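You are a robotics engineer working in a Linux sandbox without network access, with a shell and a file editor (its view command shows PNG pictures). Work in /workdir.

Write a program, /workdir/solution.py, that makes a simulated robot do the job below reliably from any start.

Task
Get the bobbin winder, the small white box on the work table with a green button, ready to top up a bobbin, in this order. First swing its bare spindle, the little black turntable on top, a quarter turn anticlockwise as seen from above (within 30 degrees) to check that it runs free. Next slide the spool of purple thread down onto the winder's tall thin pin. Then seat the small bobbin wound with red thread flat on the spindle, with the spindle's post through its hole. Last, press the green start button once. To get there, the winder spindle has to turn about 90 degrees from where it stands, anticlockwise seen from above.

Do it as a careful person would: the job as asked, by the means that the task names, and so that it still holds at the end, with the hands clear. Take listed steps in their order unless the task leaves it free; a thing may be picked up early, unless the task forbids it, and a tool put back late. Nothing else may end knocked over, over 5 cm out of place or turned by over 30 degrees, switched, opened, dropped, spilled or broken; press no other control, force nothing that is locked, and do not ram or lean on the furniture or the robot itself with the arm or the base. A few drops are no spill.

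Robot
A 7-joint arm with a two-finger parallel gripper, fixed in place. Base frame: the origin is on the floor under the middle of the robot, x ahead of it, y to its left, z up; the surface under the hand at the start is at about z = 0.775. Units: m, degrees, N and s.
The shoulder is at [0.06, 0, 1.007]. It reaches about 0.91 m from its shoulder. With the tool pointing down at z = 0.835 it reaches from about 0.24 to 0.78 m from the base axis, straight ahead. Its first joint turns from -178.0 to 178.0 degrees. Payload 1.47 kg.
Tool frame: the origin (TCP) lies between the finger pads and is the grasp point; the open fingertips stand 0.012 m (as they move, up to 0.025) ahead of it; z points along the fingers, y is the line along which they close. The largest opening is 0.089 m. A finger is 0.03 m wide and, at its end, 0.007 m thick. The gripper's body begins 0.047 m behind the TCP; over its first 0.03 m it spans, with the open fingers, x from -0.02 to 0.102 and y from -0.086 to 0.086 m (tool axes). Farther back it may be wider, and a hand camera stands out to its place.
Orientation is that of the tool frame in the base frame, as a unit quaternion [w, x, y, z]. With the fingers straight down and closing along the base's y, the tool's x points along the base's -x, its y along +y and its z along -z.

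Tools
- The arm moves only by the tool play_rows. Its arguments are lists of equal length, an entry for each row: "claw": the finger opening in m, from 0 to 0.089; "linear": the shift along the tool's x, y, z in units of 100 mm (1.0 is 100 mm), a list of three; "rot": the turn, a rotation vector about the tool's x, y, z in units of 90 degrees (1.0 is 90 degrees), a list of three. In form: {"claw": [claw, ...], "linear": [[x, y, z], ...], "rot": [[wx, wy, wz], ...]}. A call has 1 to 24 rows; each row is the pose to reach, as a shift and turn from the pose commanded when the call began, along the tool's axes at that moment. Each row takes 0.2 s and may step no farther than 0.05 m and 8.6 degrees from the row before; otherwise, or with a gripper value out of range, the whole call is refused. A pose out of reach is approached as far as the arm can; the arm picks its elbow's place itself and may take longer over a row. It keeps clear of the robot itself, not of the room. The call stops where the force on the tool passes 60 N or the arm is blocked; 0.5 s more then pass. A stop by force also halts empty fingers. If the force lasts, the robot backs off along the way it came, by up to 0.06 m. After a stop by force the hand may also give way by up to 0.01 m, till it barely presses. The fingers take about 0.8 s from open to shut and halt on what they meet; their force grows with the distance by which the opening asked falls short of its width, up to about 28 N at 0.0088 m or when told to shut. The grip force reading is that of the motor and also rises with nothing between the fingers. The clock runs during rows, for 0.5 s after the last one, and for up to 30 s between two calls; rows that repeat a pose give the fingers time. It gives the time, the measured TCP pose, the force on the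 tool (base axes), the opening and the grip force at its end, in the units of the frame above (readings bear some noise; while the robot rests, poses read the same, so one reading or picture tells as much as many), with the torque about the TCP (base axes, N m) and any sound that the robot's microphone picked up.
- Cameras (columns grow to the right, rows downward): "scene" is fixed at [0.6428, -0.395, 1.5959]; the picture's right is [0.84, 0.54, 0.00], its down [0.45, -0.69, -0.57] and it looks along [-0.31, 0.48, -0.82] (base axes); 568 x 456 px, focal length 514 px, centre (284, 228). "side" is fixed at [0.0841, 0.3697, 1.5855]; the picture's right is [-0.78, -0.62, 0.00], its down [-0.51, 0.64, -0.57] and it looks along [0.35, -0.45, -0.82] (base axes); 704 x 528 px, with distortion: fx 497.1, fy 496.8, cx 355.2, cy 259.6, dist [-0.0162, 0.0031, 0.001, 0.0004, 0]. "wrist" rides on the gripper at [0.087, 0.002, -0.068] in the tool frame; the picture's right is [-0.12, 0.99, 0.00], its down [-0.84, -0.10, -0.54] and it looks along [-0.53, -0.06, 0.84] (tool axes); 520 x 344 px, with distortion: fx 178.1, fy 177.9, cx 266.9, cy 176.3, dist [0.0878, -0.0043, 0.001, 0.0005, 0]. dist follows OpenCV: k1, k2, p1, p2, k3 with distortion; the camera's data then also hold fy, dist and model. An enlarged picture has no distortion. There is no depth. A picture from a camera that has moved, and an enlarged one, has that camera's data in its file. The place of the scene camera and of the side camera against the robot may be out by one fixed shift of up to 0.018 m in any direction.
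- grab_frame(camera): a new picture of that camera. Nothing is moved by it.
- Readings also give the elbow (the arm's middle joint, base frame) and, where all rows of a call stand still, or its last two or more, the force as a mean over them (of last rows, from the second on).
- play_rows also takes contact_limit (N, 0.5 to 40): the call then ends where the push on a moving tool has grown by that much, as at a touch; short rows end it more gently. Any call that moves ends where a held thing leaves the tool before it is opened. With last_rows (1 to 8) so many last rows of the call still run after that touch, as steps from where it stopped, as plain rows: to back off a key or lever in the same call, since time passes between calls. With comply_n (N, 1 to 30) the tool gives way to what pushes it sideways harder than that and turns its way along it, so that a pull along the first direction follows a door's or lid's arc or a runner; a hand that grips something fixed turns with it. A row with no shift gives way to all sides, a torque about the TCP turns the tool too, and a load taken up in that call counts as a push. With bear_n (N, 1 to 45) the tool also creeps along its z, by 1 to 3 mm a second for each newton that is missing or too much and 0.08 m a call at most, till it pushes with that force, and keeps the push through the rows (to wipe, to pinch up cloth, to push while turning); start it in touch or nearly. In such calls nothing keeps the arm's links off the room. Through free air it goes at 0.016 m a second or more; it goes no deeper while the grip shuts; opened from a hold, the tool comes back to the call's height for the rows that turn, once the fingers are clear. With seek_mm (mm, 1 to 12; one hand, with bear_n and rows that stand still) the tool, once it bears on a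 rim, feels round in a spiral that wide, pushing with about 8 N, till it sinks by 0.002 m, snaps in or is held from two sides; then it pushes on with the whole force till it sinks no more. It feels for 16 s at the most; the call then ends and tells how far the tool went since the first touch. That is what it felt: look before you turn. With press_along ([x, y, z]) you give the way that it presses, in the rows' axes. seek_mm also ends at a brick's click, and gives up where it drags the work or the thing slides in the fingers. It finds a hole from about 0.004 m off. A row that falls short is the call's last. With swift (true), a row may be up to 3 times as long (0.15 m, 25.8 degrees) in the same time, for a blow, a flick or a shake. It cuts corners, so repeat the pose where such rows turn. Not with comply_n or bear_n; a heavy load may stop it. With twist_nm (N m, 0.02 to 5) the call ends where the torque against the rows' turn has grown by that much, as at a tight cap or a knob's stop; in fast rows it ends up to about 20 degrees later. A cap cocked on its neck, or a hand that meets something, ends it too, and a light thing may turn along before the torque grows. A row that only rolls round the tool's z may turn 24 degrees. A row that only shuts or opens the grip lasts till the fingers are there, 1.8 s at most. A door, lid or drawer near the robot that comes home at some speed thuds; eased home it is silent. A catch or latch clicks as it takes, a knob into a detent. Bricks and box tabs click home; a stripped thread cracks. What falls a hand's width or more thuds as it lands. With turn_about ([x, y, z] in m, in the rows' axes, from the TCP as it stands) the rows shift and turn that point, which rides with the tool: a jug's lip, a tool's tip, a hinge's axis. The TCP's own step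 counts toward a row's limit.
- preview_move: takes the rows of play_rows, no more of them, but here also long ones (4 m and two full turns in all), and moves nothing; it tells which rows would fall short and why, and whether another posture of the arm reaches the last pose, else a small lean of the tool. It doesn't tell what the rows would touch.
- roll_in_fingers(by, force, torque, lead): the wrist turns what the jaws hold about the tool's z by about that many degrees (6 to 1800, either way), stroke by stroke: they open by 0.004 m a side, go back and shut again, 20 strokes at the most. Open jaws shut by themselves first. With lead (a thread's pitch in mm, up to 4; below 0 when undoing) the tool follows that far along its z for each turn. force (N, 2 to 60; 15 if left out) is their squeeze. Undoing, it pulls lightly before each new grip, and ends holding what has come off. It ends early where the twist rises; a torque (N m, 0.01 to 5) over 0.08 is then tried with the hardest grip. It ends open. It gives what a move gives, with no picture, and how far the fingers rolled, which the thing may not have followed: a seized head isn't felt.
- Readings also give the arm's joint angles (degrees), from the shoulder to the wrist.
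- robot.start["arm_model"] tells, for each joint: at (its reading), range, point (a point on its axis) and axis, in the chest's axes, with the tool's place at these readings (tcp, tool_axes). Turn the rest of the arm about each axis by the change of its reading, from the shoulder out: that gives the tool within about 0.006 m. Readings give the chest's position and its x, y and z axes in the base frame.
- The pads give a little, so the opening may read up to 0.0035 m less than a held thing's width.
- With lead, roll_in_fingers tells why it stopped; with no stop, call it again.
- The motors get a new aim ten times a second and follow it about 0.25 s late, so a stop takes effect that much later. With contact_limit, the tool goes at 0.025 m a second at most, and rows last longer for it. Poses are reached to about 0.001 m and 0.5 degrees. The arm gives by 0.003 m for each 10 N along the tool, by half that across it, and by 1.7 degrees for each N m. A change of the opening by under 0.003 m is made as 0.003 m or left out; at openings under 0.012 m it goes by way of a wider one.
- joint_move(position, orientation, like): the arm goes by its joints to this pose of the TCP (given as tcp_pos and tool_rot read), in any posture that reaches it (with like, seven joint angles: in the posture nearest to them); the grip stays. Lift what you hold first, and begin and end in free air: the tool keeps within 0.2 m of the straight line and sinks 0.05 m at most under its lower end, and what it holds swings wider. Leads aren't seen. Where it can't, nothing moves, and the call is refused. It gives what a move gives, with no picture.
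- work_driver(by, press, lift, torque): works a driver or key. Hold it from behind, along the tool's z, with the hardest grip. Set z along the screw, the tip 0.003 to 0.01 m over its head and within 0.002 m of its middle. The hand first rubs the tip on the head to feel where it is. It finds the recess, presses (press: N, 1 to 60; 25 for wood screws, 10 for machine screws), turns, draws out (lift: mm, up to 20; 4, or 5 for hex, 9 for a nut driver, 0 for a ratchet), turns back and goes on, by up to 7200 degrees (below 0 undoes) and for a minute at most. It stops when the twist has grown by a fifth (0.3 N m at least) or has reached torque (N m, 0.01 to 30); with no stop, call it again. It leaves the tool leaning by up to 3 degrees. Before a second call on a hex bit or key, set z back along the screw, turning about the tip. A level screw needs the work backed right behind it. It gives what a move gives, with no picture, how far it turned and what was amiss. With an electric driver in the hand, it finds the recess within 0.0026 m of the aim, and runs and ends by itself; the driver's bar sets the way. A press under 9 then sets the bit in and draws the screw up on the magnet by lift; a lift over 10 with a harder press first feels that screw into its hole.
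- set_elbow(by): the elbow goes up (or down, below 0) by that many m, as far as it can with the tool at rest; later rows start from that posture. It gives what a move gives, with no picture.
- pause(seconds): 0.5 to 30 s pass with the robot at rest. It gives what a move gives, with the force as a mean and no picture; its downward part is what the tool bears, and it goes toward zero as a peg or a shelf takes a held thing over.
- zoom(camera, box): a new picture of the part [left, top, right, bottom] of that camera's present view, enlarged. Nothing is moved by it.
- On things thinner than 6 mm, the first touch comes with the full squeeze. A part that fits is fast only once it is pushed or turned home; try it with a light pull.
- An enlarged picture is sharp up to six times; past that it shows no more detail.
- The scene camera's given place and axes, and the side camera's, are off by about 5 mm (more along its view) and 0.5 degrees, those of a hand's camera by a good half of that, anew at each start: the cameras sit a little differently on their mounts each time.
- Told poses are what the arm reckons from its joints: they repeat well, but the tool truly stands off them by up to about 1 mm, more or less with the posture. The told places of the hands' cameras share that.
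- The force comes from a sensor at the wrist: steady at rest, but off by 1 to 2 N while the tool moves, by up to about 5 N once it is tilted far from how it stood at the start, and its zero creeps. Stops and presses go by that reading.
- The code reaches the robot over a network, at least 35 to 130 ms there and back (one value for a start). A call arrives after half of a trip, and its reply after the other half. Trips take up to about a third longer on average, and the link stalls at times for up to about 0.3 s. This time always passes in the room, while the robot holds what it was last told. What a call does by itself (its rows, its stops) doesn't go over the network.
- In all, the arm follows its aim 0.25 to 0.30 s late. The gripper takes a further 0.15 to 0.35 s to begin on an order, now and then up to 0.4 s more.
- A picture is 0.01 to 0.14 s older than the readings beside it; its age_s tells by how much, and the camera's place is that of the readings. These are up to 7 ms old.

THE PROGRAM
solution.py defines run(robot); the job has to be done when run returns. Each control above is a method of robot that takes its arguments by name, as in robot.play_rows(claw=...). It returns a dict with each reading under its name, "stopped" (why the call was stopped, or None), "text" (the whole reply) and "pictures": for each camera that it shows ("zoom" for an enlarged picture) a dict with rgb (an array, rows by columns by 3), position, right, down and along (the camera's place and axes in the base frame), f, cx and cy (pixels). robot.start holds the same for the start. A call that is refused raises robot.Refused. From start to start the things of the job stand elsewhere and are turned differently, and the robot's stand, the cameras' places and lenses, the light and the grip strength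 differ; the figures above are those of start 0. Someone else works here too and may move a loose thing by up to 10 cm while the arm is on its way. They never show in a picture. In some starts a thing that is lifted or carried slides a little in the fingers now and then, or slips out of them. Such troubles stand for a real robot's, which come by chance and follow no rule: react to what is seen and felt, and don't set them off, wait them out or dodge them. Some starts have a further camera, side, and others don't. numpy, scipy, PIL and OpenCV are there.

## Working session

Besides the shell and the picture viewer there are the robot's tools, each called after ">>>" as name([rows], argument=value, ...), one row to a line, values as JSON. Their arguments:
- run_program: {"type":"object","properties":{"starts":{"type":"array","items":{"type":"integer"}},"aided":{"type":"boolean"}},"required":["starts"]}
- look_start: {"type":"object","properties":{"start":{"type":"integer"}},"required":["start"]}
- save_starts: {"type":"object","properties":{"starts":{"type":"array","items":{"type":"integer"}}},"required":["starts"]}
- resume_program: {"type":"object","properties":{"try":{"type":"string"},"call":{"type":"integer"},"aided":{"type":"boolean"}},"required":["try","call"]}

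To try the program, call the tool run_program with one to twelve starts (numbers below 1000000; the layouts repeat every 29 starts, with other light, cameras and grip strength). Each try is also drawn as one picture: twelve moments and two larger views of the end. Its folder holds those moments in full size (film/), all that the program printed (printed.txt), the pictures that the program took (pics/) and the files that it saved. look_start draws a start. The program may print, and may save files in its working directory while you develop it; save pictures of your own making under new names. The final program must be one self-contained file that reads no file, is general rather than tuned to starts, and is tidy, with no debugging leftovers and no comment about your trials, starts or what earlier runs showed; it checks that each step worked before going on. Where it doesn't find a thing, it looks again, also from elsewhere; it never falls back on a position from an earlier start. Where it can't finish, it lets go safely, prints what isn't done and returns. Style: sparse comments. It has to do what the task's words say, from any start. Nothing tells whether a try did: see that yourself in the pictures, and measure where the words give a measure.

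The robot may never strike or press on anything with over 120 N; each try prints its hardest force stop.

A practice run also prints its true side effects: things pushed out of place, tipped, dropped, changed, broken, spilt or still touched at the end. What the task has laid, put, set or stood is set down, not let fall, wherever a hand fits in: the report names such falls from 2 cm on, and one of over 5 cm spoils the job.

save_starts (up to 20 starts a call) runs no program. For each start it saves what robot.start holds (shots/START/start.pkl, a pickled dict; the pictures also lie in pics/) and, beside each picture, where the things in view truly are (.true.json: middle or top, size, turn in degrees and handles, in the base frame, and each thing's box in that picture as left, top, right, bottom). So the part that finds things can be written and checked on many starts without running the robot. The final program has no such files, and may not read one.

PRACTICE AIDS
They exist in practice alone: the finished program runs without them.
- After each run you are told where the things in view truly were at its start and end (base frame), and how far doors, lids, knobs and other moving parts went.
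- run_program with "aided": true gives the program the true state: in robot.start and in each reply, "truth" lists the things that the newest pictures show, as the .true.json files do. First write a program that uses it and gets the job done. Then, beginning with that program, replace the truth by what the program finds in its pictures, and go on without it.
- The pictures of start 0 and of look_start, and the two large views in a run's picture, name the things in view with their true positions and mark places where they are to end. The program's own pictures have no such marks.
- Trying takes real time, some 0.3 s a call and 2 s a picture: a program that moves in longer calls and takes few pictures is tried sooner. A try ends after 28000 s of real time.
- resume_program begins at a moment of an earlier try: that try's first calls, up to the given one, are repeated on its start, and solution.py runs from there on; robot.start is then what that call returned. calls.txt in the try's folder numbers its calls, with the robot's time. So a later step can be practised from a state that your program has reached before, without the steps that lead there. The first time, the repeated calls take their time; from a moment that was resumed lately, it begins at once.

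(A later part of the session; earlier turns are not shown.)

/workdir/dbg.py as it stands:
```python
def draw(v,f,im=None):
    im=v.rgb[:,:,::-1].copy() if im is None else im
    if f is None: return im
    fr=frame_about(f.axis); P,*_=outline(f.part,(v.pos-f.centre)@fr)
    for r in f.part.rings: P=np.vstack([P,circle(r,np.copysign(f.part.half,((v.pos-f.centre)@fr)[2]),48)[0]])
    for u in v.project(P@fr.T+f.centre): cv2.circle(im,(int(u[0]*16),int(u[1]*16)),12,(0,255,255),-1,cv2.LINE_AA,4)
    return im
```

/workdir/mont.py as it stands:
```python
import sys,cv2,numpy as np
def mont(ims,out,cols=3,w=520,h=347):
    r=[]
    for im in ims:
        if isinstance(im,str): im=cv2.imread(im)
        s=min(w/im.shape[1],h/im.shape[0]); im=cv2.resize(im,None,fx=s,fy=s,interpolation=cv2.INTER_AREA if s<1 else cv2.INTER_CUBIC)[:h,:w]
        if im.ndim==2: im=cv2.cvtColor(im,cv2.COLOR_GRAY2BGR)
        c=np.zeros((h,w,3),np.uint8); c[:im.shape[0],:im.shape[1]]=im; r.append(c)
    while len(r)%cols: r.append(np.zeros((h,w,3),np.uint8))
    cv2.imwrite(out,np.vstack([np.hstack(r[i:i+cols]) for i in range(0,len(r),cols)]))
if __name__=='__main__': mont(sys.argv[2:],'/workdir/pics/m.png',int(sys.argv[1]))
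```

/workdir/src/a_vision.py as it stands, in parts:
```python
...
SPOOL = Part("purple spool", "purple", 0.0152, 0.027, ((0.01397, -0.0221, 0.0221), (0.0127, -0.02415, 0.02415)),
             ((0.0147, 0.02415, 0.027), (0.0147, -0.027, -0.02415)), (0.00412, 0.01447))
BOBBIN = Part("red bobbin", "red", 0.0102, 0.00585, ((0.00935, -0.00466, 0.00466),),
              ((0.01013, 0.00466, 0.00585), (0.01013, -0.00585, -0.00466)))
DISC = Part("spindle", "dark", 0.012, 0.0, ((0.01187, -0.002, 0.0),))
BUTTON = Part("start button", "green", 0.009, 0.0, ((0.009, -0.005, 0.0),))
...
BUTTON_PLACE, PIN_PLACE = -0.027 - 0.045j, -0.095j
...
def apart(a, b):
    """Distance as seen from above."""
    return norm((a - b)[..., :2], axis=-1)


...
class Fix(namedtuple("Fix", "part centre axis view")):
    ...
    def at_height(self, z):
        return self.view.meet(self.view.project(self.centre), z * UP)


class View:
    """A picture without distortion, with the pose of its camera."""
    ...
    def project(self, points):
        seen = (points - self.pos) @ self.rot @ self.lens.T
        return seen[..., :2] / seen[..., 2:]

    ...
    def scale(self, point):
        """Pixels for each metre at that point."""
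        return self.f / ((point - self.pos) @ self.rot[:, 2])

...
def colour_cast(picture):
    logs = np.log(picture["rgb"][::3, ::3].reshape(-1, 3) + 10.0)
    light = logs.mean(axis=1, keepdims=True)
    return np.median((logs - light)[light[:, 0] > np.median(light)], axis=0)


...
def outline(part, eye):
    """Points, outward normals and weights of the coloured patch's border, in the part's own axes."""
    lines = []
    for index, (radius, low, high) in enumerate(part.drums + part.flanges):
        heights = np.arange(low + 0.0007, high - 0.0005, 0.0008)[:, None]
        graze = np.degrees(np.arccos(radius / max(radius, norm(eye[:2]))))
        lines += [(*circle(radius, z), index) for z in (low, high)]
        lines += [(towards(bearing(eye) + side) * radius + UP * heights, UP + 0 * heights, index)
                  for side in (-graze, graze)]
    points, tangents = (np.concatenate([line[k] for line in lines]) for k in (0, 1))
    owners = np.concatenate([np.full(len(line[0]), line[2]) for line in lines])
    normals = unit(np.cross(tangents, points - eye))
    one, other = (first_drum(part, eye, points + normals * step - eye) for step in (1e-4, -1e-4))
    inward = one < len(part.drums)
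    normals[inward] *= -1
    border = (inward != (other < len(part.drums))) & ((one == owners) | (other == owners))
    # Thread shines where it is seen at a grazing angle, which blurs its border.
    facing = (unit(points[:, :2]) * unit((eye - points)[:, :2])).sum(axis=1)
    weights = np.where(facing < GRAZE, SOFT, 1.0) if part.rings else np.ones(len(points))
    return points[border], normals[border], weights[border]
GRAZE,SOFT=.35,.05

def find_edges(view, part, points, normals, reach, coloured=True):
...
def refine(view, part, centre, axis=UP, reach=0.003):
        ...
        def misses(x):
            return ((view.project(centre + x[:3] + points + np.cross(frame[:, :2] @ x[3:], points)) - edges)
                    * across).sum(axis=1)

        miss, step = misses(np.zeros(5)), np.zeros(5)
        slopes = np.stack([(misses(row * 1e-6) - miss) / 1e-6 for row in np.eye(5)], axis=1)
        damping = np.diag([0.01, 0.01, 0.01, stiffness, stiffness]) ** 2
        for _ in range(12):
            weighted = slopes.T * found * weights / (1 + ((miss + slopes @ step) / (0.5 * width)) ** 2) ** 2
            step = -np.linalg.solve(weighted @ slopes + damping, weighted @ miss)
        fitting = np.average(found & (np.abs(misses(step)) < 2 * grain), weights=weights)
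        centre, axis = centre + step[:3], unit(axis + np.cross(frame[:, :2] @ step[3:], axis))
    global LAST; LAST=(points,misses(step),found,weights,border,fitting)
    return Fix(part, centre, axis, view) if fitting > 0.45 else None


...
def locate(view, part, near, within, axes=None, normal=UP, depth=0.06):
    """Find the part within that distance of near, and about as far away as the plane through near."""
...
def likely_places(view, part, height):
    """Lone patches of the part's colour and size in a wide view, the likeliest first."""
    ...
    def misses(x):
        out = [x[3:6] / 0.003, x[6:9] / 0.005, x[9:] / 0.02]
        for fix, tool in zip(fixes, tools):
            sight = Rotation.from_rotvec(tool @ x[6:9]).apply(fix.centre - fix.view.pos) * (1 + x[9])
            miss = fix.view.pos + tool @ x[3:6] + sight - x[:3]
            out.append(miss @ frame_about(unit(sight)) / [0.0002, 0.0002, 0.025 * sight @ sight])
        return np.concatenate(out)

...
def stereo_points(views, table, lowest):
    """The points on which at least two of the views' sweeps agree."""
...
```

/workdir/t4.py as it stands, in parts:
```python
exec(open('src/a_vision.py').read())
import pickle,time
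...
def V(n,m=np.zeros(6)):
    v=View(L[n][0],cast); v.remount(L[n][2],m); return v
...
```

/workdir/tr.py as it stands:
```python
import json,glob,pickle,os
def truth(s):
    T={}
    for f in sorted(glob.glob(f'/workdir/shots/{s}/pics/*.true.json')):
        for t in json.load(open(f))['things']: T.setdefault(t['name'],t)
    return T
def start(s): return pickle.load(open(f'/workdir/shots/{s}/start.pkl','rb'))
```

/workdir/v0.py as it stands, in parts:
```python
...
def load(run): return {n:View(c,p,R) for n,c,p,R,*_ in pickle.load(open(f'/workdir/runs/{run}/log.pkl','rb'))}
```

View /workdir/pics/m.png

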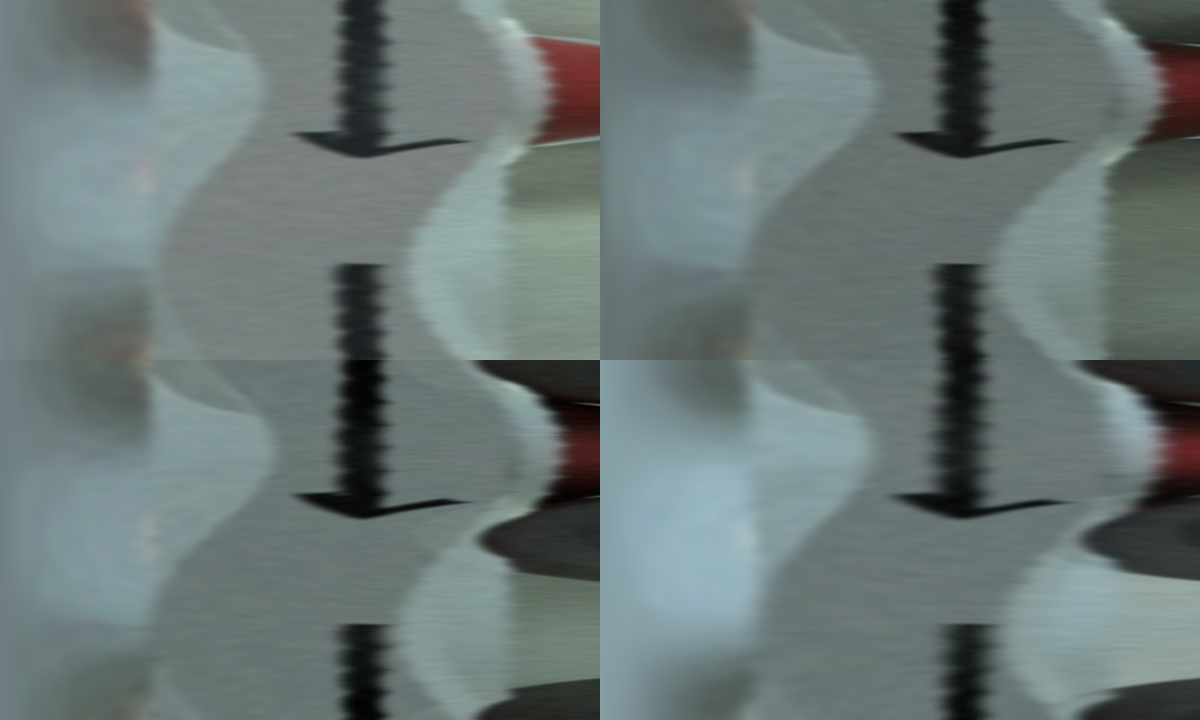

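```bash
cd /workdir && python3 - <<'E'
s=open('src/a_vision.py').read()
s=s.replace("(0.01013, -0.00585, -0.00466)))","(0.01013, -0.00585, -0.00466)), (0.0031,))")
s=s.replace('''    weights = np.where(facing < GRAZE, SOFT, 1.0) if part.rings else np.ones(len(points))
''','''    weights = np.where((facing < 0.35) & bool(part.flanges), 0.05, 1.0)
''').replace("GRAZE,SOFT=.35,.05\n","\n")
s=s.replace("    global LAST; LAST=(points,misses(step),found,weights,border,fitting)\n","")
open('src/a_vision.py','w').write(s)
E
cat > t7.py <<'E'
exec(open('src/a_vision.py').read())
import os,time
from tr import *
np.set_printoptions(suppress=True,linewidth=200,precision=0)
print(truth(0).keys())
for s in sorted(map(int,os.listdir('shots'))):
    T=truth(s); st=start(s); line=f'{s:3d}'
    sp=np.array(T['winder bobbin seat']['top']); pin=np.array(T['winder spool pin']['top'])
    u=complex(*(pin-sp)[:2])/PIN_PLACE*BUTTON_PLACE; bt=sp+[u.real,u.imag,.003]
    for cam in ['scene','side']:
        if cam not in st['pictures']: continue
        v=View(st['pictures'][cam],colour_cast(st['pictures'][cam])); line+=' |'+cam
        for part,c in [(SPOOL,T['thread spool']['centre']),(BOBBIN,T['wound bobbin']['centre']),(BUTTON,bt)]:
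            P=likely_places(v,part,c[2]); d=[apart(p,np.array(c))*1000 for p in P]
            line+=f'  {part.colour} '+(f'{np.argmin(d)}/{len(d)} {min(d):3.0f}' if d and min(d)<40 else f'MISS/{len(d)} ')
    print(line)
E
python3 t7.py; cat t2.py | head -60
```

```text
dict_keys(['winder spindle', 'thread spool', 'winder spool pin', 'wound bobbin', 'winder bobbin seat', 'winder start button', 'lid', 'bead jar', 'bobbin winder plug', 'cream hoop', 'bobbin winder cord'])
  0 |scene  purple 0/1  21  red MISS/1   green 0/2  12 |side  purple 0/1   1  red MISS/2   green 0/3  12
  1 |scene  purple 0/1  11  red 2/4  10  green 0/1   2 |side  purple 0/1   9  red 0/1   9  green 0/2   3
  2 |scene  purple 0/1  11  red 1/2  12  green 0/1  13 |side  purple 0/1  18  red 0/1  17  green 0/2  11
  3 |scene  purple 0/1  12  red 0/3   7  green 0/3  10 |side  purple 0/1   9  red MISS/2   green 1/3   3
  4 |scene  purple 0/3  10  red 1/2  11  green 0/2   4 |side  purple 0/1   8  red 1/4   6  green 0/2   3
  5 |scene  purple 0/1   9  red 0/2   4  green 0/1   2 |side  purple 0/1   9  red 0/2  12  green 0/1  11
  6 |scene  purple 0/1  23  red MISS/1   green 0/3  29 |side  purple 0/1   8  red 0/1   6  green 0/3   4
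  7 |scene  purple 0/2   6  red 1/3   4  green 0/4   7 |side  purple 0/1  12  red 0/1  13  green 0/3   6
  8 |scene  purple 0/2  25  red 2/4  17  green 0/2  33 |side  purple 0/1   6  red 2/4   8  green 0/3   9
  9 |scene  purple 0/1  14  red 1/2  13  green 0/4  11 |side  purple 0/1   6  red 0/1   8  green 0/2  11
 10 |scene  purple 0/1  20  red MISS/1   green 0/3  11 |side  purple 0/1  14  red MISS/1   green 0/2   7
 11 |scene  purple 0/2  10  red MISS/5   green 0/2   8 |side  purple 0/1  25  red 2/4  22  green 0/2  15
 12 |scene  purple 0/1   8  red 0/4  15  green 0/1  20 |side  purple 0/1   9  red 0/1  12  green 0/1   5
 13 |scene  purple 0/1   6  red MISS/1   green 0/3  12 |side  purple 0/1   9  red 1/4   9  green 0/1   6
 14 |scene  purple 0/1  10  red 0/1   5  green 0/2   5 |side  purple 0/1  12  red 0/2  28  green 1/2  17
 29 |scene  purple 0/1  14  red 1/2  14  green 0/3  16 |side  purple 0/1   8  red 0/2   7  green 1/3   5
 30 |scene  purple 0/1  20  red 0/1  23  green 0/1  23 |side  purple 0/3  10  red 0/2   5  green 0/1   1
 31 |scene  purple 0/1   9  red 2/3  12  green 0/2  11 |side  purple 0/1   5  red 0/1   4  green 0/2   9
 32 |scene  purple 0/1   4  red 1/4   5  green 0/2   6 |side  purple 0/1   3  red 1/4   8  green 0/1  14
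 33 |scene  purple 0/3   9  red MISS/2   green 1/4   9 |side  purple 0/2  10  red 1/5  12  green 0/2  17
 34 |scene  purple 0/2   6  red MISS/3   green 0/2   3 |side  purple 0/1   4  red 0/3   8  green 0/2   9
 35 |scene  purple 0/1  13  red 0/2  12  green 0/1   8 |side  purple 0/1   9  red 1/3   4  green 0/4  18
 36 |scene  purple 0/1   6  red MISS/5   green 0/2  10 |side  purple 0/1   9  red 3/4  18  green 0/2  26
 37 |scene  purple 0/2  14  red 0/1  15  green 0/1  12 |side  purple 0/1   8  red MISS/4   green 0/2   4
 38 |scene  purple 0/1  17  red 2/3  15  green 0/2   9 |side  purple 0/1   2  red 0/1   1  green 0/2   6
 39 |scene  purple 0/1   6  red 0/2   5  green 0/2  18 |side  purple 0/1   4  red 2/4   3  green 0/3   3
 40 |scene  purple 0/1  11  red MISS/2   green 0/1  15 |side  purple 0/1   9  red 0/3   8  green 0/1   9
 41 |scene  purple 0/1   3  red 0/2   8  green 0/2  14 |side  purple 0/2  14  red 0/3   8  green 0/2  11
 42 |scene  purple 0/1   8  red 1/2  10  green 0/1   2 |side  purple 0/1   7  red 0/1   9  green 0/3  13
 43 |scene  purple 0/1  17  red 0/1  18  green 0/1  20 |side  purple 0/1  10  red 0/4   7  green 0/3  21
 58 |scene  purple 0/1  18  red 0/3  24  green 0/2  17 |side  purple 0/1   9  red MISS/1   green 0/1   6
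 59 |scene  purple 0/1  13  red 0/7  19  green 0/2  23 |side  purple 0/1   6  red 0/1   7  green 0/3   1
 60 |scene  purple 0/1  13  red 0/2  11  green 0/1   4 |side  purple 0/2   7  red 2/5   5  green 0/4   1
 61 |scene  purple 0/1   4  red 1/4   4  green 0/4   2 |side  purple 0/1   9  red 3/4  10  green 1/3   6
 62 |scene  purple 0/1  14  red 0/3  16  green 0/2  20 |side  purple 0/2   6  red 0/5   7  green 1/2   3
import numpy as np,cv2,pickle,time
from mont import mont
from scipy.spatial import cKDTree
class View:
    def __init__(s,c):
        s.rgb=c['rgb']; s.pos=np.array(c['position']); s.R=np.stack([c['right'],c['down'],c['along']],1)
        s.K=np.array([[c['f'],0,c['cx']-.5],[0,c.get('fy',c['f']),c['cy']-.5],[0,0,1]])
        if 'dist' in c:
            m=cv2.initUndistortRectifyMap(s.K,np.array(c['dist']),None,s.K,s.rgb.shape[1::-1],cv2.CV_32FC1)
            s.rgb=cv2.remap(np.maximum(s.rgb,1),*m,cv2.INTER_LINEAR)
def feat(v):
    g=np.log(v.rgb.astype(np.float32)+20); g=cv2.GaussianBlur(g,(0,0),.9)
    ok=cv2.erode((v.rgb.max(2)>0).astype(np.uint8),np.ones((7,7)))>0
    return g,ok
def sweep(vs,ztop=1.15,zlow=0.3):
    ref=vs[0]; F=[feat(v) for v in vs]; size=ref.rgb.shape[1::-1]; Ki=np.linalg.inv(ref.K)
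    def H(v,z): return v.K@v.R.T@(np.eye(3)+np.outer(ref.pos-v.pos,[0,0,1])/(z-ref.pos[2]))@ref.R@Ki
    def warp(g,v,z): return cv2.warpPerspective(g,H(v,z),size,flags=cv2.INTER_LINEAR|cv2.WARP_INVERSE_MAP,borderValue=0)
    G=[]
    for v,(g,ok) in zip(vs,F):
        w=warp(g,v,.745); k=w[...,0]>2.9
        G.append(np.where(ok[...,None],g+np.median((F[0][0]-w)[k],axis=0),0).astype(np.float32))
    b=max(np.linalg.norm(v.pos-ref.pos) for v in vs)
    zs=ref.pos[2]-1/np.arange(1/(ref.pos[2]-zlow),1/(ref.pos[2]-ztop),.7/(ref.K[0,0]*b))
    C=np.empty((len(zs),)+size[::-1],np.float16); one=np.ones((1,3),np.float32)/3
    for i,z in enumerate(zs):
        c=[cv2.blur(np.minimum(cv2.transform(cv2.absdiff(warp(g,v,z),G[0]),one),.25),(5,5)) for g,v in zip(G[1:],vs[1:])]
        C[i]=(sum(c)-np.maximum.reduce(c))/3
    j=C.argmin(0); best=C.min(0).astype(np.float32)
    other=np.ones_like(best)
    for i in range(len(zs)): other=np.where(abs(j-i)>5,np.minimum(other,C[i]),other)
    ok=(other>best*1.25+.006)&(best<.08)&F[0][1]&(j>0)&(j<len(zs)-1)
    d=np.where(ok,j,-99).astype(np.int16); cv2.filterSpeckles(d,-99,20,1); ok=d>=0
    yy,xx=np.nonzero(ok); D=np.c_[xx,yy,np.ones(len(xx))]@Ki.T@ref.R.T
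    P=ref.pos+D*((zs[j[ok]]-ref.pos[2])/D[:,2])[:,None]
    return P,np.where(ok,zs[j],np.nan)
def col(z): return cv2.applyColorMap((np.sqrt(np.clip((np.nan_to_num(z)-.735)/.35,0,1))*255).astype(np.uint8),cv2.COLORMAP_TURBO)
def top(P,c):
    im=np.zeros((347,520,3),np.uint8); P=P[P[:,2]>.752]; P=P[np.argsort(P[:,2])]
    u=np.c_[260+(P[:,1]-c[1])*-700,173-(P[:,0]-c[0])*700].astype(int); k=(u>=0).all(1)&(u<[520,347]).all(1)
    im[u[k,1],u[k,0]]=col(P[k,2])[:,0]; return im
if __name__=='__main__':
  ims=[]
  for run,c0 in [('006_start11',(.4,.5)),('006_start3',(.6,.05))]:
    L={n:c for n,c,p,R,_ in pickle.load(open(f'runs/{run}/log.pkl','rb'))}
    for k in 'wz':
        vs=[View(L[f'bin_{k}{i}']) for i in range(5)]; t=time.time(); P,Zm=sweep(vs,zlow=-.1 if k=='w' else .6); print(time.time()-t,len(P),np.sort(P[:,2])[-20])
        m=col(Zm); m[np.isnan(Zm)]=0; ims+=[vs[0].rgb[:,:,::-1],m,top(P,c0)]
  mont(ims,'pics/m.png',3)
```

```bash
cd /workdir && cat > t8.py <<'E'
exec(open('src/a_vision.py').read())
import pickle,time
from mont import mont
from tr import *
def col(z,t): return cv2.applyColorMap((np.sqrt(np.clip((z-t+.005)/.35,0,1))*255).astype(np.uint8),cv2.COLORMAP_TURBO)
def top(P,c,t,sc,thr):
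    im=np.zeros((347,520,3),np.uint8); P=P[P[:,2]>t+thr]; P=P[np.argsort(P[:,2])]
    u=np.c_[260+(P[:,1]-c[1])*-sc,173-(P[:,0]-c[0])*sc].astype(int); k=(u>=0).all(1)&(u<[520,347]).all(1)
    im[u[k,1],u[k,0]]=col(P[k,2],t)[:,0]; return im
ims=[]
for run,s in [('006_start11',11),('006_start3',3)]:
    L={n:c for n,c,p,R,_ in pickle.load(open(f'runs/{run}/log.pkl','rb'))}
    T=truth(s); tz=T['wound bobbin']['foot_top_z'][0]; c0=T['wound bobbin']['centre']
    for k in 'wz':
        vs=[View(L[f'bin_{k}{i}']) for i in range(5)]; t=time.time(); P=stereo_points(vs,tz,-.1 if k=='w' else .6); print(time.time()-t,len(P),np.sort(P[:,2])[-5:], vs[0].pos,vs[0].f)
        h,e=np.histogram(P[:,2],np.arange(tz-.02,tz+.04,.003)); print(tz,h)
        ims+=[vs[0].rgb[:,:,::-1],top(P,c0,tz,500 if k=='w' else 1200,-.02),top(P,c0,tz,500 if k=='w' else 1200,.03 if k=='w' else .007)]
mont(ims,'pics/m.png',3)
E
python3 t8.py
```

```text
3.47731876373291 172617 [1.07446458 1.07446458 1.07446458 1.07446458 1.07446458] [0.357  0.4359 1.3035] 185.7
0.739 [    0   342  1208  1315  6272 17020 13536 13923 16930 13661     0  5587
 10862  3961  4184     0  4159  8979  5576  3108]
8.71710753440857 42133 [1.06265587 1.06265587 1.06265587 1.06265587 1.06333833] [0.357  0.4359 1.3034] 749.0
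0.739 [   0   10   35   64  233 2391 1556 3370 2722 2964 6179 2445 2462  110
  526  911 1007  515  571  417]
3.7027034759521484 170580 [1.07013593 1.07013593 1.07013593 1.07259218 1.07259218] [0.5832 0.0452 1.3057] 193.9
0.741 [    0     0  9481 28791     0     0     0 14772 41498 16389     0     0
  6816     0     0  4345  3007  9142     0     0]
8.760385513305664 45298 [0.94927063 0.94927063 0.94927063 0.95043996 0.95071115] [0.5832 0.0453 1.3057] 751.8
0.741 [   0   13  142  382  886 2430  962 2869 3764 2827  695  657 1452  962
 1415  797  529  527  737  506]
```

View /workdir/pics/m.png

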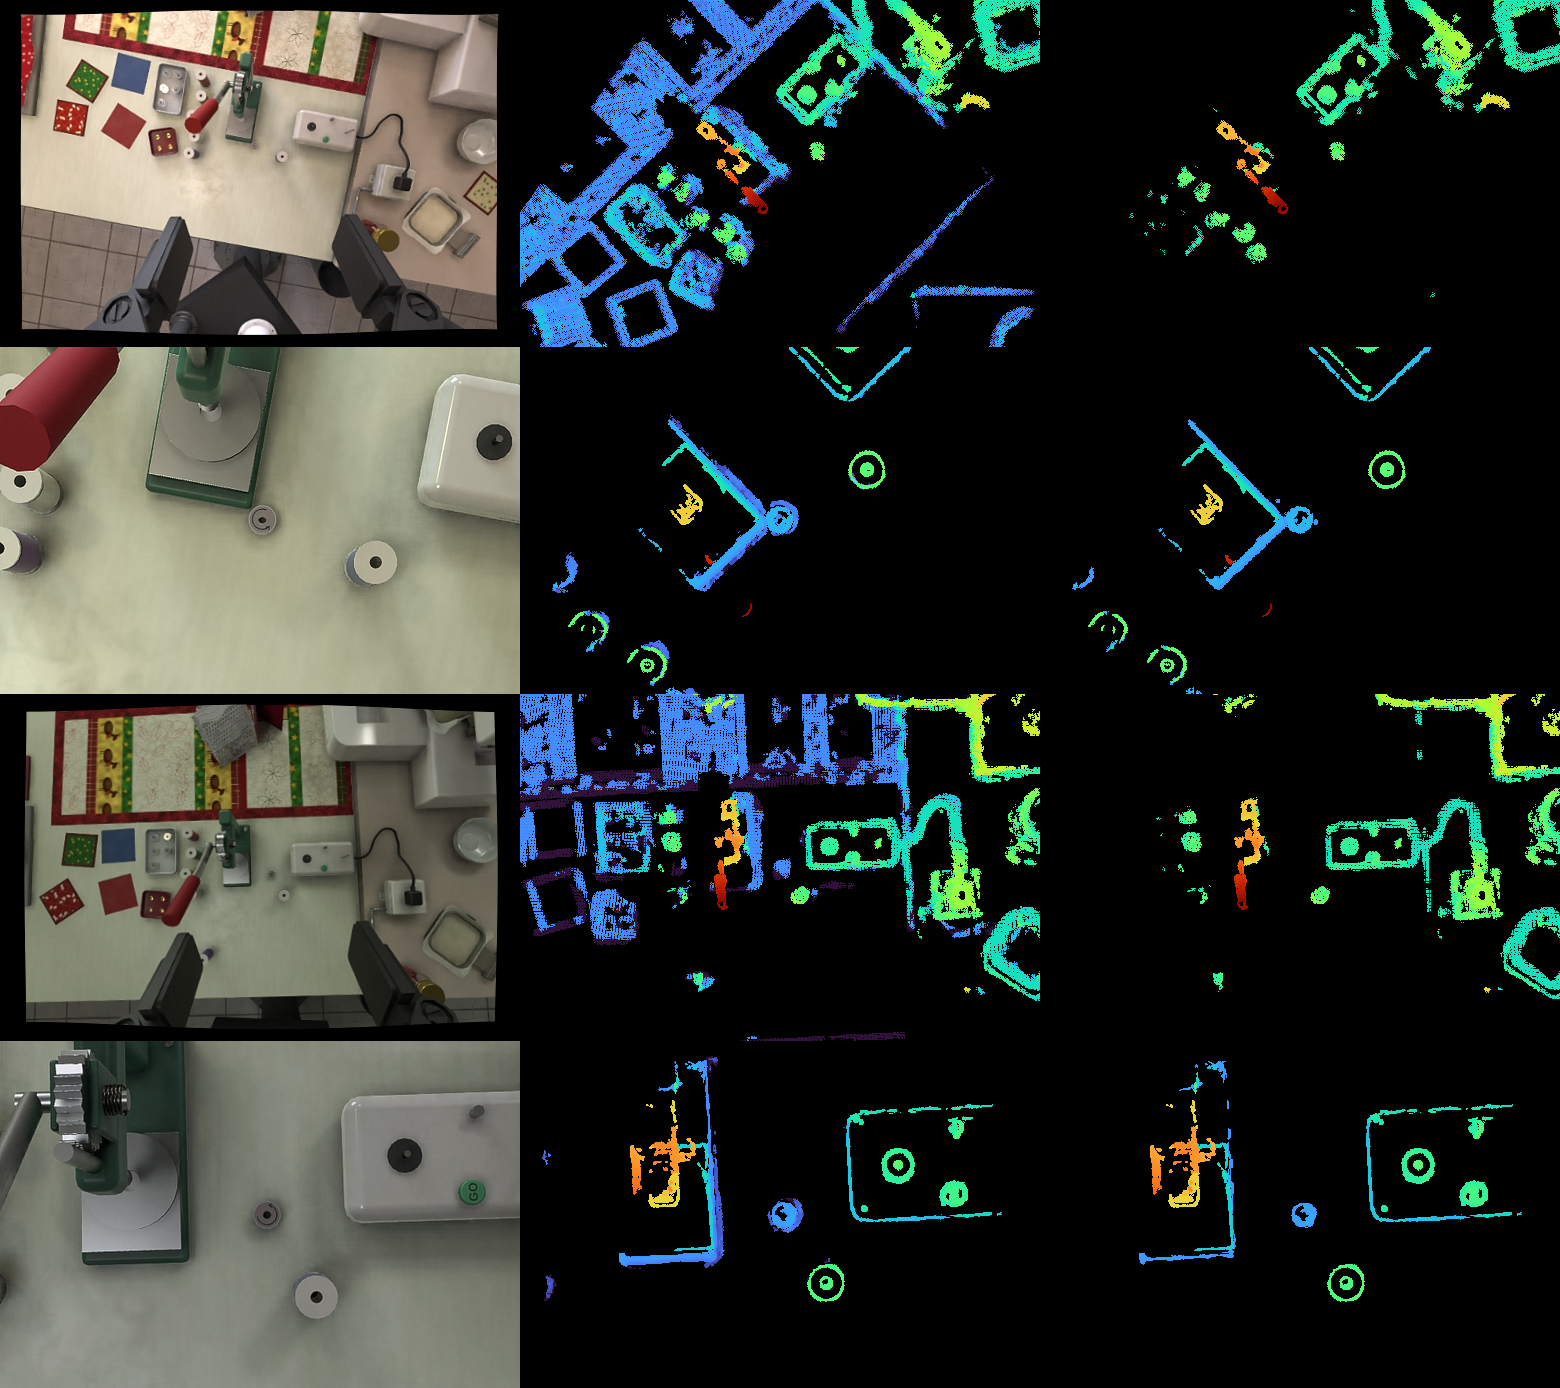

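```bash
cd /workdir && cat short.sh; ls runs/005_start0 runs/003_start0 | head -40; cut -c1-170 runs/005_start0/printed.txt | head -90
```

```text
sed -E 's/\[ *-?[0-9]+( +-?[0-9]+){6}\]//; s/ +/ /g; s/mean force/mf/; s/ err \[[^]]*\] \[[^]]*\]//; s/: the force on.*//' "$1"
runs/003_start0:
bo0.png
bo1.png
bo2.png
bo3.png
bo4.png
bo5.png
bo6.png
bo7.png
bo8.png
calls.txt
end.png
film
film.png
log.pkl
pics
pin0.png
pin1.png
pin2.png
pin3.png
pin4.png
post_open.png
post_open2.png
post_shut.png
post_turned.png
printed.txt
so0.png
so1.png
so2.png
so3.png
so4.png
so4w.png
so5.png
so6.png
so7.png
solution.py
sp0.png
sp1.png
sp2.png
sp3.png
rel t 137.6 [ 0.6433 -0.0442  0.8631] err [-0.7  0.1  0.3] [0. 0. 0.] F [-0.4, -0.3, -0.4] [0.04, -0.07, 0.0] 0.0203 22.0 [-22  30  21  97 -12  56 -87]  
out3 [ 0.16 -0.28  0.  ] diff [0.14 0.18 0.7 ] [-0.001, 0.708, 0.707, 0.001]
out3 [-0.39 -0.86  0.  ] diff [ 0.29 -0.04 -0.1 ] [0.0, 0.708, 0.707, 0.0]
out3 [-0.01 -0.36  0.  ] diff [0.71 0.06 0.3 ] [-0.001, 0.707, 0.707, 0.001]
out3 [ 0.12 -0.09  0.  ] diff [-0.32  0.39  0.  ] [0.0, 0.708, 0.707, 0.0]
out3 [0.17 0.44 0.  ] diff [0.23 0.06 0.  ] [-0.001, 0.708, 0.707, -0.001]
out3 [ 0.55 -0.16  0.  ] diff [-0.15  0.06  0.5 ] [-0.001, 0.708, 0.707, -0.001]
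out5 [ 0.98 -0.72  0.  ] diff [0.62 0.22 0.4 ] [0.0, 0.707, 0.707, 0.0]
out5 [ 1.25 -1.11  0.  ] diff [0.85 0.71 0.2 ] [-0.001, 0.707, 0.707, 0.001]
out5 [ 1.69 -1.06  0.  ] diff [-0.79  0.56  1.  ] [0.0, 0.708, 0.707, 0.0]
out5 [ 1.45 -1.15  0.  ] diff [-0.15  0.15  0.1 ] [0.0, 0.707, 0.707, 0.0]
out5 [ 0.88 -1.6   0.  ] diff [0.12 0.2  0.6 ] [-0.001, 0.708, 0.707, 0.001]
out5 [ 1.09 -1.43  0.  ] diff [-0.49  1.13  0.4 ] [0.0, 0.708, 0.707, 0.0]
hold [ 1.23 -1.57  0.  ] diff [-0.53  0.97  0.4 ] [-0.001, 0.708, 0.707, -0.001]
hold [ 1.82 -0.99  0.  ] diff [-0.62  0.89  0.5 ] [0.0, 0.707, 0.707, 0.0]
hold [ 2.05 -0.81  0.  ] diff [-0.55  0.91  0.4 ] [0.0, 0.707, 0.707, 0.0]
hold [ 2.27 -0.94  0.  ] diff [-0.17  0.54  0.6 ] [-0.001, 0.707, 0.707, -0.001]
hold [ 1.83 -0.68  0.  ] diff [-0.13  0.18  0.5 ] [0.0, 0.707, 0.707, 0.0]
hold [ 1.86 -0.9   0.  ] diff [-0.66  0.6   0.1 ] [0.0, 0.707, 0.707, 0.0]
down [ 1.86 -0.9   3.  ] diff [-0.46  0.7   0.8 ] [-0.001, 0.707, 0.707, -0.001]
down [ 1.86 -0.9   6.  ] diff [-0.26  1.    0.4 ] [0.0, 0.707, 0.707, 0.0]
down [ 1.86 -0.9   9.  ] diff [-0.16  1.1   0.8 ] [-0.001, 0.707, 0.707, -0.001]
down [ 1.86 -0.9  12.  ] diff [-0.46  1.    1.2 ] [-0.001, 0.707, 0.707, -0.001]
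x [ 2.06 -0.9  12.  ] diff [-0.56  1.    0.9 ] [0.0, 0.707, 0.707, 0.0]
x [ 2.26 -0.9  12.  ] diff [-0.76  1.1   0.9 ] [0.0, 0.707, 0.707, 0.0]
x [ 2.46 -0.9  12.  ] diff [-0.16  0.4   1.  ] [0.0, 0.707, 0.707, 0.0]
x [ 2.66 -0.9  12.  ] diff [-0.46  0.4   0.9 ] [0.0, 0.707, 0.707, 0.0]
x [ 2.86 -0.9  12.  ] diff [-0.66  0.4   0.9 ] [0.0, 0.707, 0.707, 0.0]
x [ 3.06 -0.9  12.  ] diff [-0.86  0.4   1.  ] [0.0, 0.707, 0.707, 0.0]
x [ 3.26 -0.9  12.  ] diff [-1.06  0.4   0.9 ] [0.0, 0.707, 0.707, 0.0]
x [ 3.46 -0.9  12.  ] diff [0.44 0.7  1.  ] [0.0, 0.707, 0.707, 0.0]
still [ 3.46 -0.9  12.  ] diff [0.34 0.7  1.1 ] [0.0, 0.707, 0.707, 0.0]
{'stopped': None, 'text': 'would fall short: row 2, 3 (row 2: the arm is stretched; short by 0.189 m and 0.0 degrees; no clear posture reaches the last pose from here)', 
{'stopped': None, 'text': 'every row is in reach', 'every row is in reach': '', 'pictures': {}}
{'stopped': None, 'text': 'would fall short: row 2 (row 2: joint 7 at its end (1 is at the shoulder); short by 0.0 m and 15.0 degrees; another posture of the arm reaches 
```

```bash
cd /workdir && bash short.sh runs/004_start0/printed.txt | cut -c1-150 | tail -52; cat runs/003_start0/calls.txt | sed -n 1,5p; python3 -c "
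from tr import *
s=start(0); print(s.keys()); print({k:v for k,v in s['pictures']['wrist'].items() if k!='rgb'})"
```

```text
up t 148.8 [ 0.6421 -0.0446 0.8358] F [0.1, 0.2, -0.3] [-0.04, 0.02, 0.0] 0.0203 22.1 
peck t 149.9 [ 0.6427 -0.0439 0.835 ] F [0.1, 0.1, 0.2] [-0.02, 0.02, 0.0] 0.0203 22.1 stopped in row 3
up t 151.0 [ 0.6401 -0.0427 0.8353] F [0.1, 0.1, -0.5] [-0.02, 0.02, 0.0] 0.0203 21.2 
peck t 152.6 [ 0.6413 -0.0422 0.8325] F [1.1, 0.3, -1.2] [0.01, -0.08, 0.0] 0.0203 21.8 stopped in row 4
up t 153.6 [ 0.6412 -0.0432 0.8347] F [-0.6, 0.9, -3.4] [0.02, 0.02, 0.0] 0.0203 21.7 
peck t 155.0 [ 0.6417 -0.0424 0.8327] F [1.2, 1.8, 0.0] [0.05, -0.04, 0.0] 0.0203 22.0 
 [('winder spindle', [0.641, -0.043, 0.795], 83.7, None), ('wound bobbin', [0.642, -0.043, 0.811], None, 0)]
press t 156.4 [ 0.6416 -0.0425 0.8327] F [0.7, 1.9, 2.6] [0.05, -0.03, 0.0] 0.0203 22.4 {'mf': [0.67, 1.95, 2.72]}
press t 157.6 [ 0.6417 -0.0426 0.8324] F [0.1, 1.8, 3.8] [0.04, 0.0, 0.01] 0.0203 21.3 {'mf': [-0.03, 1.85, 3.94]}
press t 158.8 [ 0.6416 -0.0425 0.8315] F [-0.1, 2.0, 4.8] [0.02, 0.04, 0.0] 0.0203 21.2 {'mf': [-0.08, 1.88, 4.94]}
press t 160.0 [ 0.6417 -0.0425 0.8311] F [-0.8, 1.9, 6.0] [0.05, 0.06, 0.0] 0.0203 22.0 {'mf': [-0.58, 1.95, 5.84]}
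press t 161.3 [ 0.6422 -0.0427 0.8303] F [-1.1, 1.9, 6.6] [0.05, 0.02, 0.0] 0.0203 22.2 {'mf': [-1.01, 1.89, 6.55]}
press t 162.5 [ 0.642 -0.0426 0.8294] F [-1.3, 2.2, 6.5] [0.04, 0.03, 0.0] 0.0203 21.8 {'mf': [-1.27, 2.17, 6.54]}
press t 163.7 [ 0.6416 -0.0424 0.8284] F [-1.3, 2.0, 6.7] [0.05, 0.01, 0.0] 0.0203 21.5 {'mf': [-1.18, 2.09, 6.59]}
press t 164.9 [ 0.642 -0.0422 0.8275] F [-1.1, 1.9, 6.4] [0.05, 0.03, 0.0] 0.0203 22.1 {'mf': [-1.21, 1.94, 6.32]}
press t 166.2 [ 0.6418 -0.0424 0.8263] F [-1.1, 1.8, 6.5] [0.07, 0.03, 0.0] 0.0203 22.1 {'mf': [-1.2, 1.82, 6.39]}
press t 167.4 [ 0.6418 -0.0425 0.8258] F [-1.4, 1.9, 6.4] [0.06, -0.01, 0.0] 0.0203 21.9 {'mf': [-1.27, 1.91, 6.53]}
press t 168.6 [ 0.6418 -0.0424 0.8244] F [-1.4, 1.9, 6.5] [0.06, -0.02, 0.0] 0.0203 21.5 {'mf': [-1.53, 1.96, 6.5]}
press t 169.9 [ 0.6419 -0.0424 0.8235] F [-1.7, 1.7, 6.5] [0.08, -0.06, 0.01] 0.0203 22.1 {'mf': [-1.76, 1.96, 6.4]}
press t 171.1 [ 0.6419 -0.0424 0.8229] F [-1.8, 1.8, 6.5] [0.06, -0.07, 0.0] 0.0203 22.3 {'mf': [-1.61, 1.89, 6.45]}
press t 172.3 [ 0.6419 -0.0424 0.8227] F [-2.2, 2.1, 7.4] [0.01, -0.03, -0.01] 0.0203 22.0 {'mf': [-2.12, 1.92, 7.3]}
press t 173.5 [ 0.642 -0.0424 0.8227] F [-3.3, 2.0, 9.3] [0.03, -0.02, 0.0] 0.0203 22.1 {'mf': [-3.28, 1.99, 9.25]}
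press t 174.8 [ 0.642 -0.0424 0.8226] F [-4.2, 2.1, 10.9] [0.0, 0.02, 0.0] 0.0203 21.6 {'mf': [-4.23, 2.05, 10.92]}
 [('winder spindle', [0.641, -0.043, 0.795], 81.9, None), ('wound bobbin', [0.642, -0.043, 0.801], None, 0)]
rel t 176.1 [ 0.642 -0.0424 0.8226] F [-1.3, 2.1, 5.9] [0.0, -0.05, 0.0] 0.0203 21.9 {'mf': [-1.3, 1.93, 5.85]}
open t 178.4 [ 0.642 -0.0424 0.8227] F [-0.2, 0.1, -0.2] [-0.03, -0.03, 0.0] 0.0347 0.0 {'mf': [-0.08, 0.34, -0.12]}
go t 179.2 [ 0.6408 -0.044 0.845 ] F [-0.2, -0.5, -0.9] [0.07, -0.02, 0.0] 0.0347 0.1 
 [('winder spindle', [0.641, -0.043, 0.795], 81.8, None), ('wound bobbin', [0.642, -0.043, 0.801], None, 0)]
go t 180.9 [ 0.6418 -0.0444 0.8418] F [0.2, -0.8, -0.4] [0.04, 0.01, -0.01] 0.0347 0.1 
 [('winder spindle', [0.641, -0.043, 0.795], 81.8, None), ('wound bobbin', [0.642, -0.043, 0.801], None, 0)]
go t 182.9 [ 0.6418 -0.0434 0.8949] F [0.0, -0.8, -0.2] [0.12, -0.02, 0.0] 0.0347 0.0 
go t 184.5 [ 0.6156 -0.0899 0.8957] F [0.1, 0.1, -0.4] [-0.01, 0.02, 0.0] 0.0 22.7 
go t 185.5 [ 0.6164 -0.0893 0.8318] F [-0.3, -0.3, 0.1] [0.05, -0.05, 0.0] 0.0 21.8 
rel t 189.4 [ 0.6162 -0.0898 0.8211] F [-1.5, -0.4, 2.9] [0.07, -0.03, 0.0] 0.0 22.5 stopped in row 17
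time: 189.4
tcp_pos: [0.6162, -0.0898, 0.8211]
tool_rot: [0.0, 0.498, 0.867, 0.0]
wrist_force: [-1.5, -0.4, 2.9]
moment: [0.07, -0.03, 0.0]
grip_width: 0.0
grasp_force: 22.5
joint angles: [-29.5, 29.8, 22.9, 104.5, -14.9, 48.7, -119.6]
elbow: [0.233, -0.0739, 1.2369]
joints allow a turn about the tool's z of: [340.0, -80.0]
chest position: [-0.0002, 0.0001, 1.0071]
chest axes: [[1.0, 0.0, 0.0001], [0.0, 1.0, 0.0], [-0.0001, 0.0, 1.0]]
heard: click
stopped in row 17
rel t 190.9 [ 0.6159 -0.0897 0.8795] F [-0.1, -0.2, -0.5] [0.02, -0.01, 0.0] 0.0 22.6 
 [('winder spindle', [0.641, -0.043, 0.795], 81.8, None), ('wound bobbin', [0.642, -0.043, 0.801], None, 0)]
None
 [('winder spindle', [0.641, -0.043, 0.795], 81.8, None), ('wound bobbin', [0.642, -0.043, 0.801], None, 0)]
1 3.2 s play_rows
2 5.0 s play_rows
3 6.0 s play_rows
4 6.1 s zoom
5 7.2 s play_rows
dict_keys(['stopped', 'text', 'time', 'tcp_pos', 'tool_rot', 'wrist_force', 'moment', 'grip_width', 'grasp_force', 'joint angles', 'elbow', 'chest position', 'chest axes', 'pictures', 'arm_model'])
{'position': array([ 0.281 , -0.2786,  1.1684]), 'right': array([1.158e-01, 9.933e-01, 2.000e-04]), 'down': array([ 0.8373, -0.0978,  0.538 ]), 'along': array([ 0.5343, -0.0621, -0.8429]), 'f': 178.1, 'cx': 266.9, 'cy': 176.3, 'fy': 177.9, 'dist': array([ 0.0878, -0.0043,  0.001 ,  0.0005,  0.    ]), 'model': 'radial', 'age_s': 0.027}
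```

```bash
cd /workdir && python3 - <<'E'
from tr import *
import os
for s in sorted(map(int,os.listdir('shots')))[:16]:
    st=start(s); print(s,st['tcp_pos'],st['joint angles'],st['chest position'],list(st['pictures']))
print(start(0)['arm_model'])
E
cat > t5.py <<'E'
exec(open('t4.py').read().split("t=time.time()")[0]); exec(open('dbg.py').read())
from mont import mont
from tr import truth
print(truth(0)['winder start button'], list(L))
m=np.array([1.7,-2.6,1.3,-.5,0,4.6])/1000
ims=[]
for n in L:
    v=V(n,m); b=np.array([.616,-.089,.798]); u=v.project(b)
    if (u>20).all() and (u<np.array(v.size)-20).all() and v.scale(b)>0:
        f=locate(v,BUTTON,b,.02); print(n,f and (f.centre*1000,f.at_height(.7983)*1000)); ims.append(draw(v,f))
mont(ims[:6],'pics/m.png',3,520,344)
E
python3 t5.py
```

```text
0 [0.3679, -0.2812, 1.1007] [-32.7, -11.8, -8.5, 107.4, -1.8, 84.2, 139.2] [-0.0001, 0.0001, 1.0071] ['scene', 'wrist', 'side']
1 [0.4239, 0.0659, 1.0505] [83.7, -43.5, -52.2, 122.0, -33.0, 88.4, -138.6] [0.0001, 0.0001, 1.007] ['scene', 'wrist', 'side']
2 [0.2312, 0.2828, 1.0547] [59.2, -29.1, -0.3, 129.8, -0.1, 79.3, -121.0] [-0.0001, -0.0001, 1.0068] ['scene', 'wrist', 'side']
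3 [0.4079, -0.2191, 1.0603] [-41.2, -13.4, 7.9, 115.5, 1.9, 77.8, 146.1] [0.0001, -0.0, 1.0071] ['scene', 'wrist', 'side']
4 [0.4173, 0.3248, 1.0756] [41.4, 0.8, 0.8, 98.2, 0.0, 81.1, -137.9] [-0.0001, 0.0001, 1.007] ['scene', 'wrist', 'side']
5 [0.3719, -0.276, 1.0761] [-35.4, -12.3, -5.4, 112.0, -1.2, 80.0, 139.5] [-0.0001, 0.0, 1.0069] ['scene', 'wrist', 'side']
6 [0.0636, 0.4604, 1.0299] [89.4, -3.6, 0.2, 110.5, 0.0, 73.0, -90.4] [0.0002, 0.0, 1.0069] ['scene', 'wrist', 'side']
7 [0.2768, -0.2906, 1.0764] [-51.8, -22.5, -1.1, 121.1, -0.4, 81.4, 127.1] [0.0, 0.0, 1.0071] ['scene', 'wrist', 'side']
8 [0.3884, 0.0203, 1.0899] [77.7, -51.1, -44.5, 120.9, -33.5, 99.0, -139.7] [0.0001, 0.0001, 1.0072] ['scene', 'wrist', 'side']
9 [0.3798, 0.0952, 1.115] [70.4, -36.8, -35.8, 117.3, -20.6, 93.7, -141.0] [-0.0, -0.0, 1.0071] ['scene', 'wrist', 'side']
10 [0.394, -0.1592, 1.046] [-33.7, -21.4, 6.9, 124.9, 2.6, 76.4, 152.0] [-0.0001, -0.0, 1.007] ['scene', 'wrist', 'side']
11 [0.4629, -0.0087, 1.016] [62.7, -27.0, -53.8, 122.9, -22.2, 75.0, -161.7] [0.0001, 0.0001, 1.0069] ['scene', 'wrist', 'side']
12 [0.4784, 0.2364, 0.9991] [21.2, 1.0, 8.4, 110.5, -0.2, 68.6, -150.3] [0.0001, -0.0001, 1.0071] ['scene', 'wrist', 'side']
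13 [0.2679, 0.3701, 1.1058] [60.0, -10.0, 0.6, 104.9, 0.1, 85.1, -119.4] [0.0001, -0.0, 1.0069] ['scene', 'wrist', 'side']
14 [0.4698, 0.0739, 1.0568] [89.9, -34.3, -61.2, 113.4, -29.7, 85.5, -144.0] [-0.0, 0.0001, 1.007] ['scene', 'wrist', 'side']
29 [0.3868, 0.3684, 1.0768] [48.3, 2.7, 0.2, 95.8, 0.0, 81.5, -131.5] [0.0001, -0.0001, 1.0069] ['scene', 'wrist', 'side']
{'at': [-32.72, -11.83, -8.47, 107.42, -1.77, 84.22, 139.16], 'range': [[-175.0, 175.0], [-116.0, 118.0], [-175.0, 175.0], [-3.0, 181.0], [-175.0, 175.0], [-95.0, 178.0], [-175.0, 175.0]], 'point': [[0.06, 0.0, 0.0], [0.06, 0.0, 0.0], [0.0095, 0.0325, 0.2868], [0.048, -0.0015, 0.2974], [0.3102, -0.2312, 0.3404], [0.3102, -0.2312, 0.3404], [0.3678, -0.2809, 0.2435]], 'axis': [[0.0, 0.0, 1.0], [0.5405, 0.8414, 0.0], [-0.1725, 0.1108, 0.9788], [0.6558, 0.7543, 0.0302], [0.7529, -0.6506, -0.0995], [0.6538, 0.7567, -0.0005], [0.0005, -0.0011, -1.0]], 'slides': [False, False, False, False, False, False, False], 'tcp': [0.3678, -0.2811, 0.0937], 'tool_axes': [[-1.0, -0.0002, -0.0005], [-0.0002, 1.0, -0.0011], [0.0005, -0.0011, -1.0]]}
{'name': 'winder start button', 'centre': [0.617, -0.09, 0.796], 'handles': [[0.617, -0.09, 0.798]], 'moves': 'slides', 'axis': [0.0, 0.0, -1.0], 'now': -0.0, 'shut_open': [0.0, 0.003], 'box': [375, 372, 387, 384]} ['sp0', 'sp1', 'sp2', 'sp3', 'sp4', 'sp5', 'sp6', 'sp7', 'sp8', 'post_open', 'post_shut', 'post_turned', 'post_open2', 'pin0', 'pin1', 'pin2', 'pin3', 'pin4', 'so0', 'so1', 'so2', 'so3', 'so4', 'so4w', 'so5', 'so6', 'so7', 'bo0', 'bo1', 'bo2', 'bo3', 'bo4', 'bo5', 'bo6', 'bo7', 'bo8', 'end']
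pin4 (array([612.55, -87.54, 792.83]), array([616.93, -89.43, 798.3 ]))
bo5 None
end (array([616.89, -91.56, 793.52]), array([615.64, -89.25, 798.3 ]))
```

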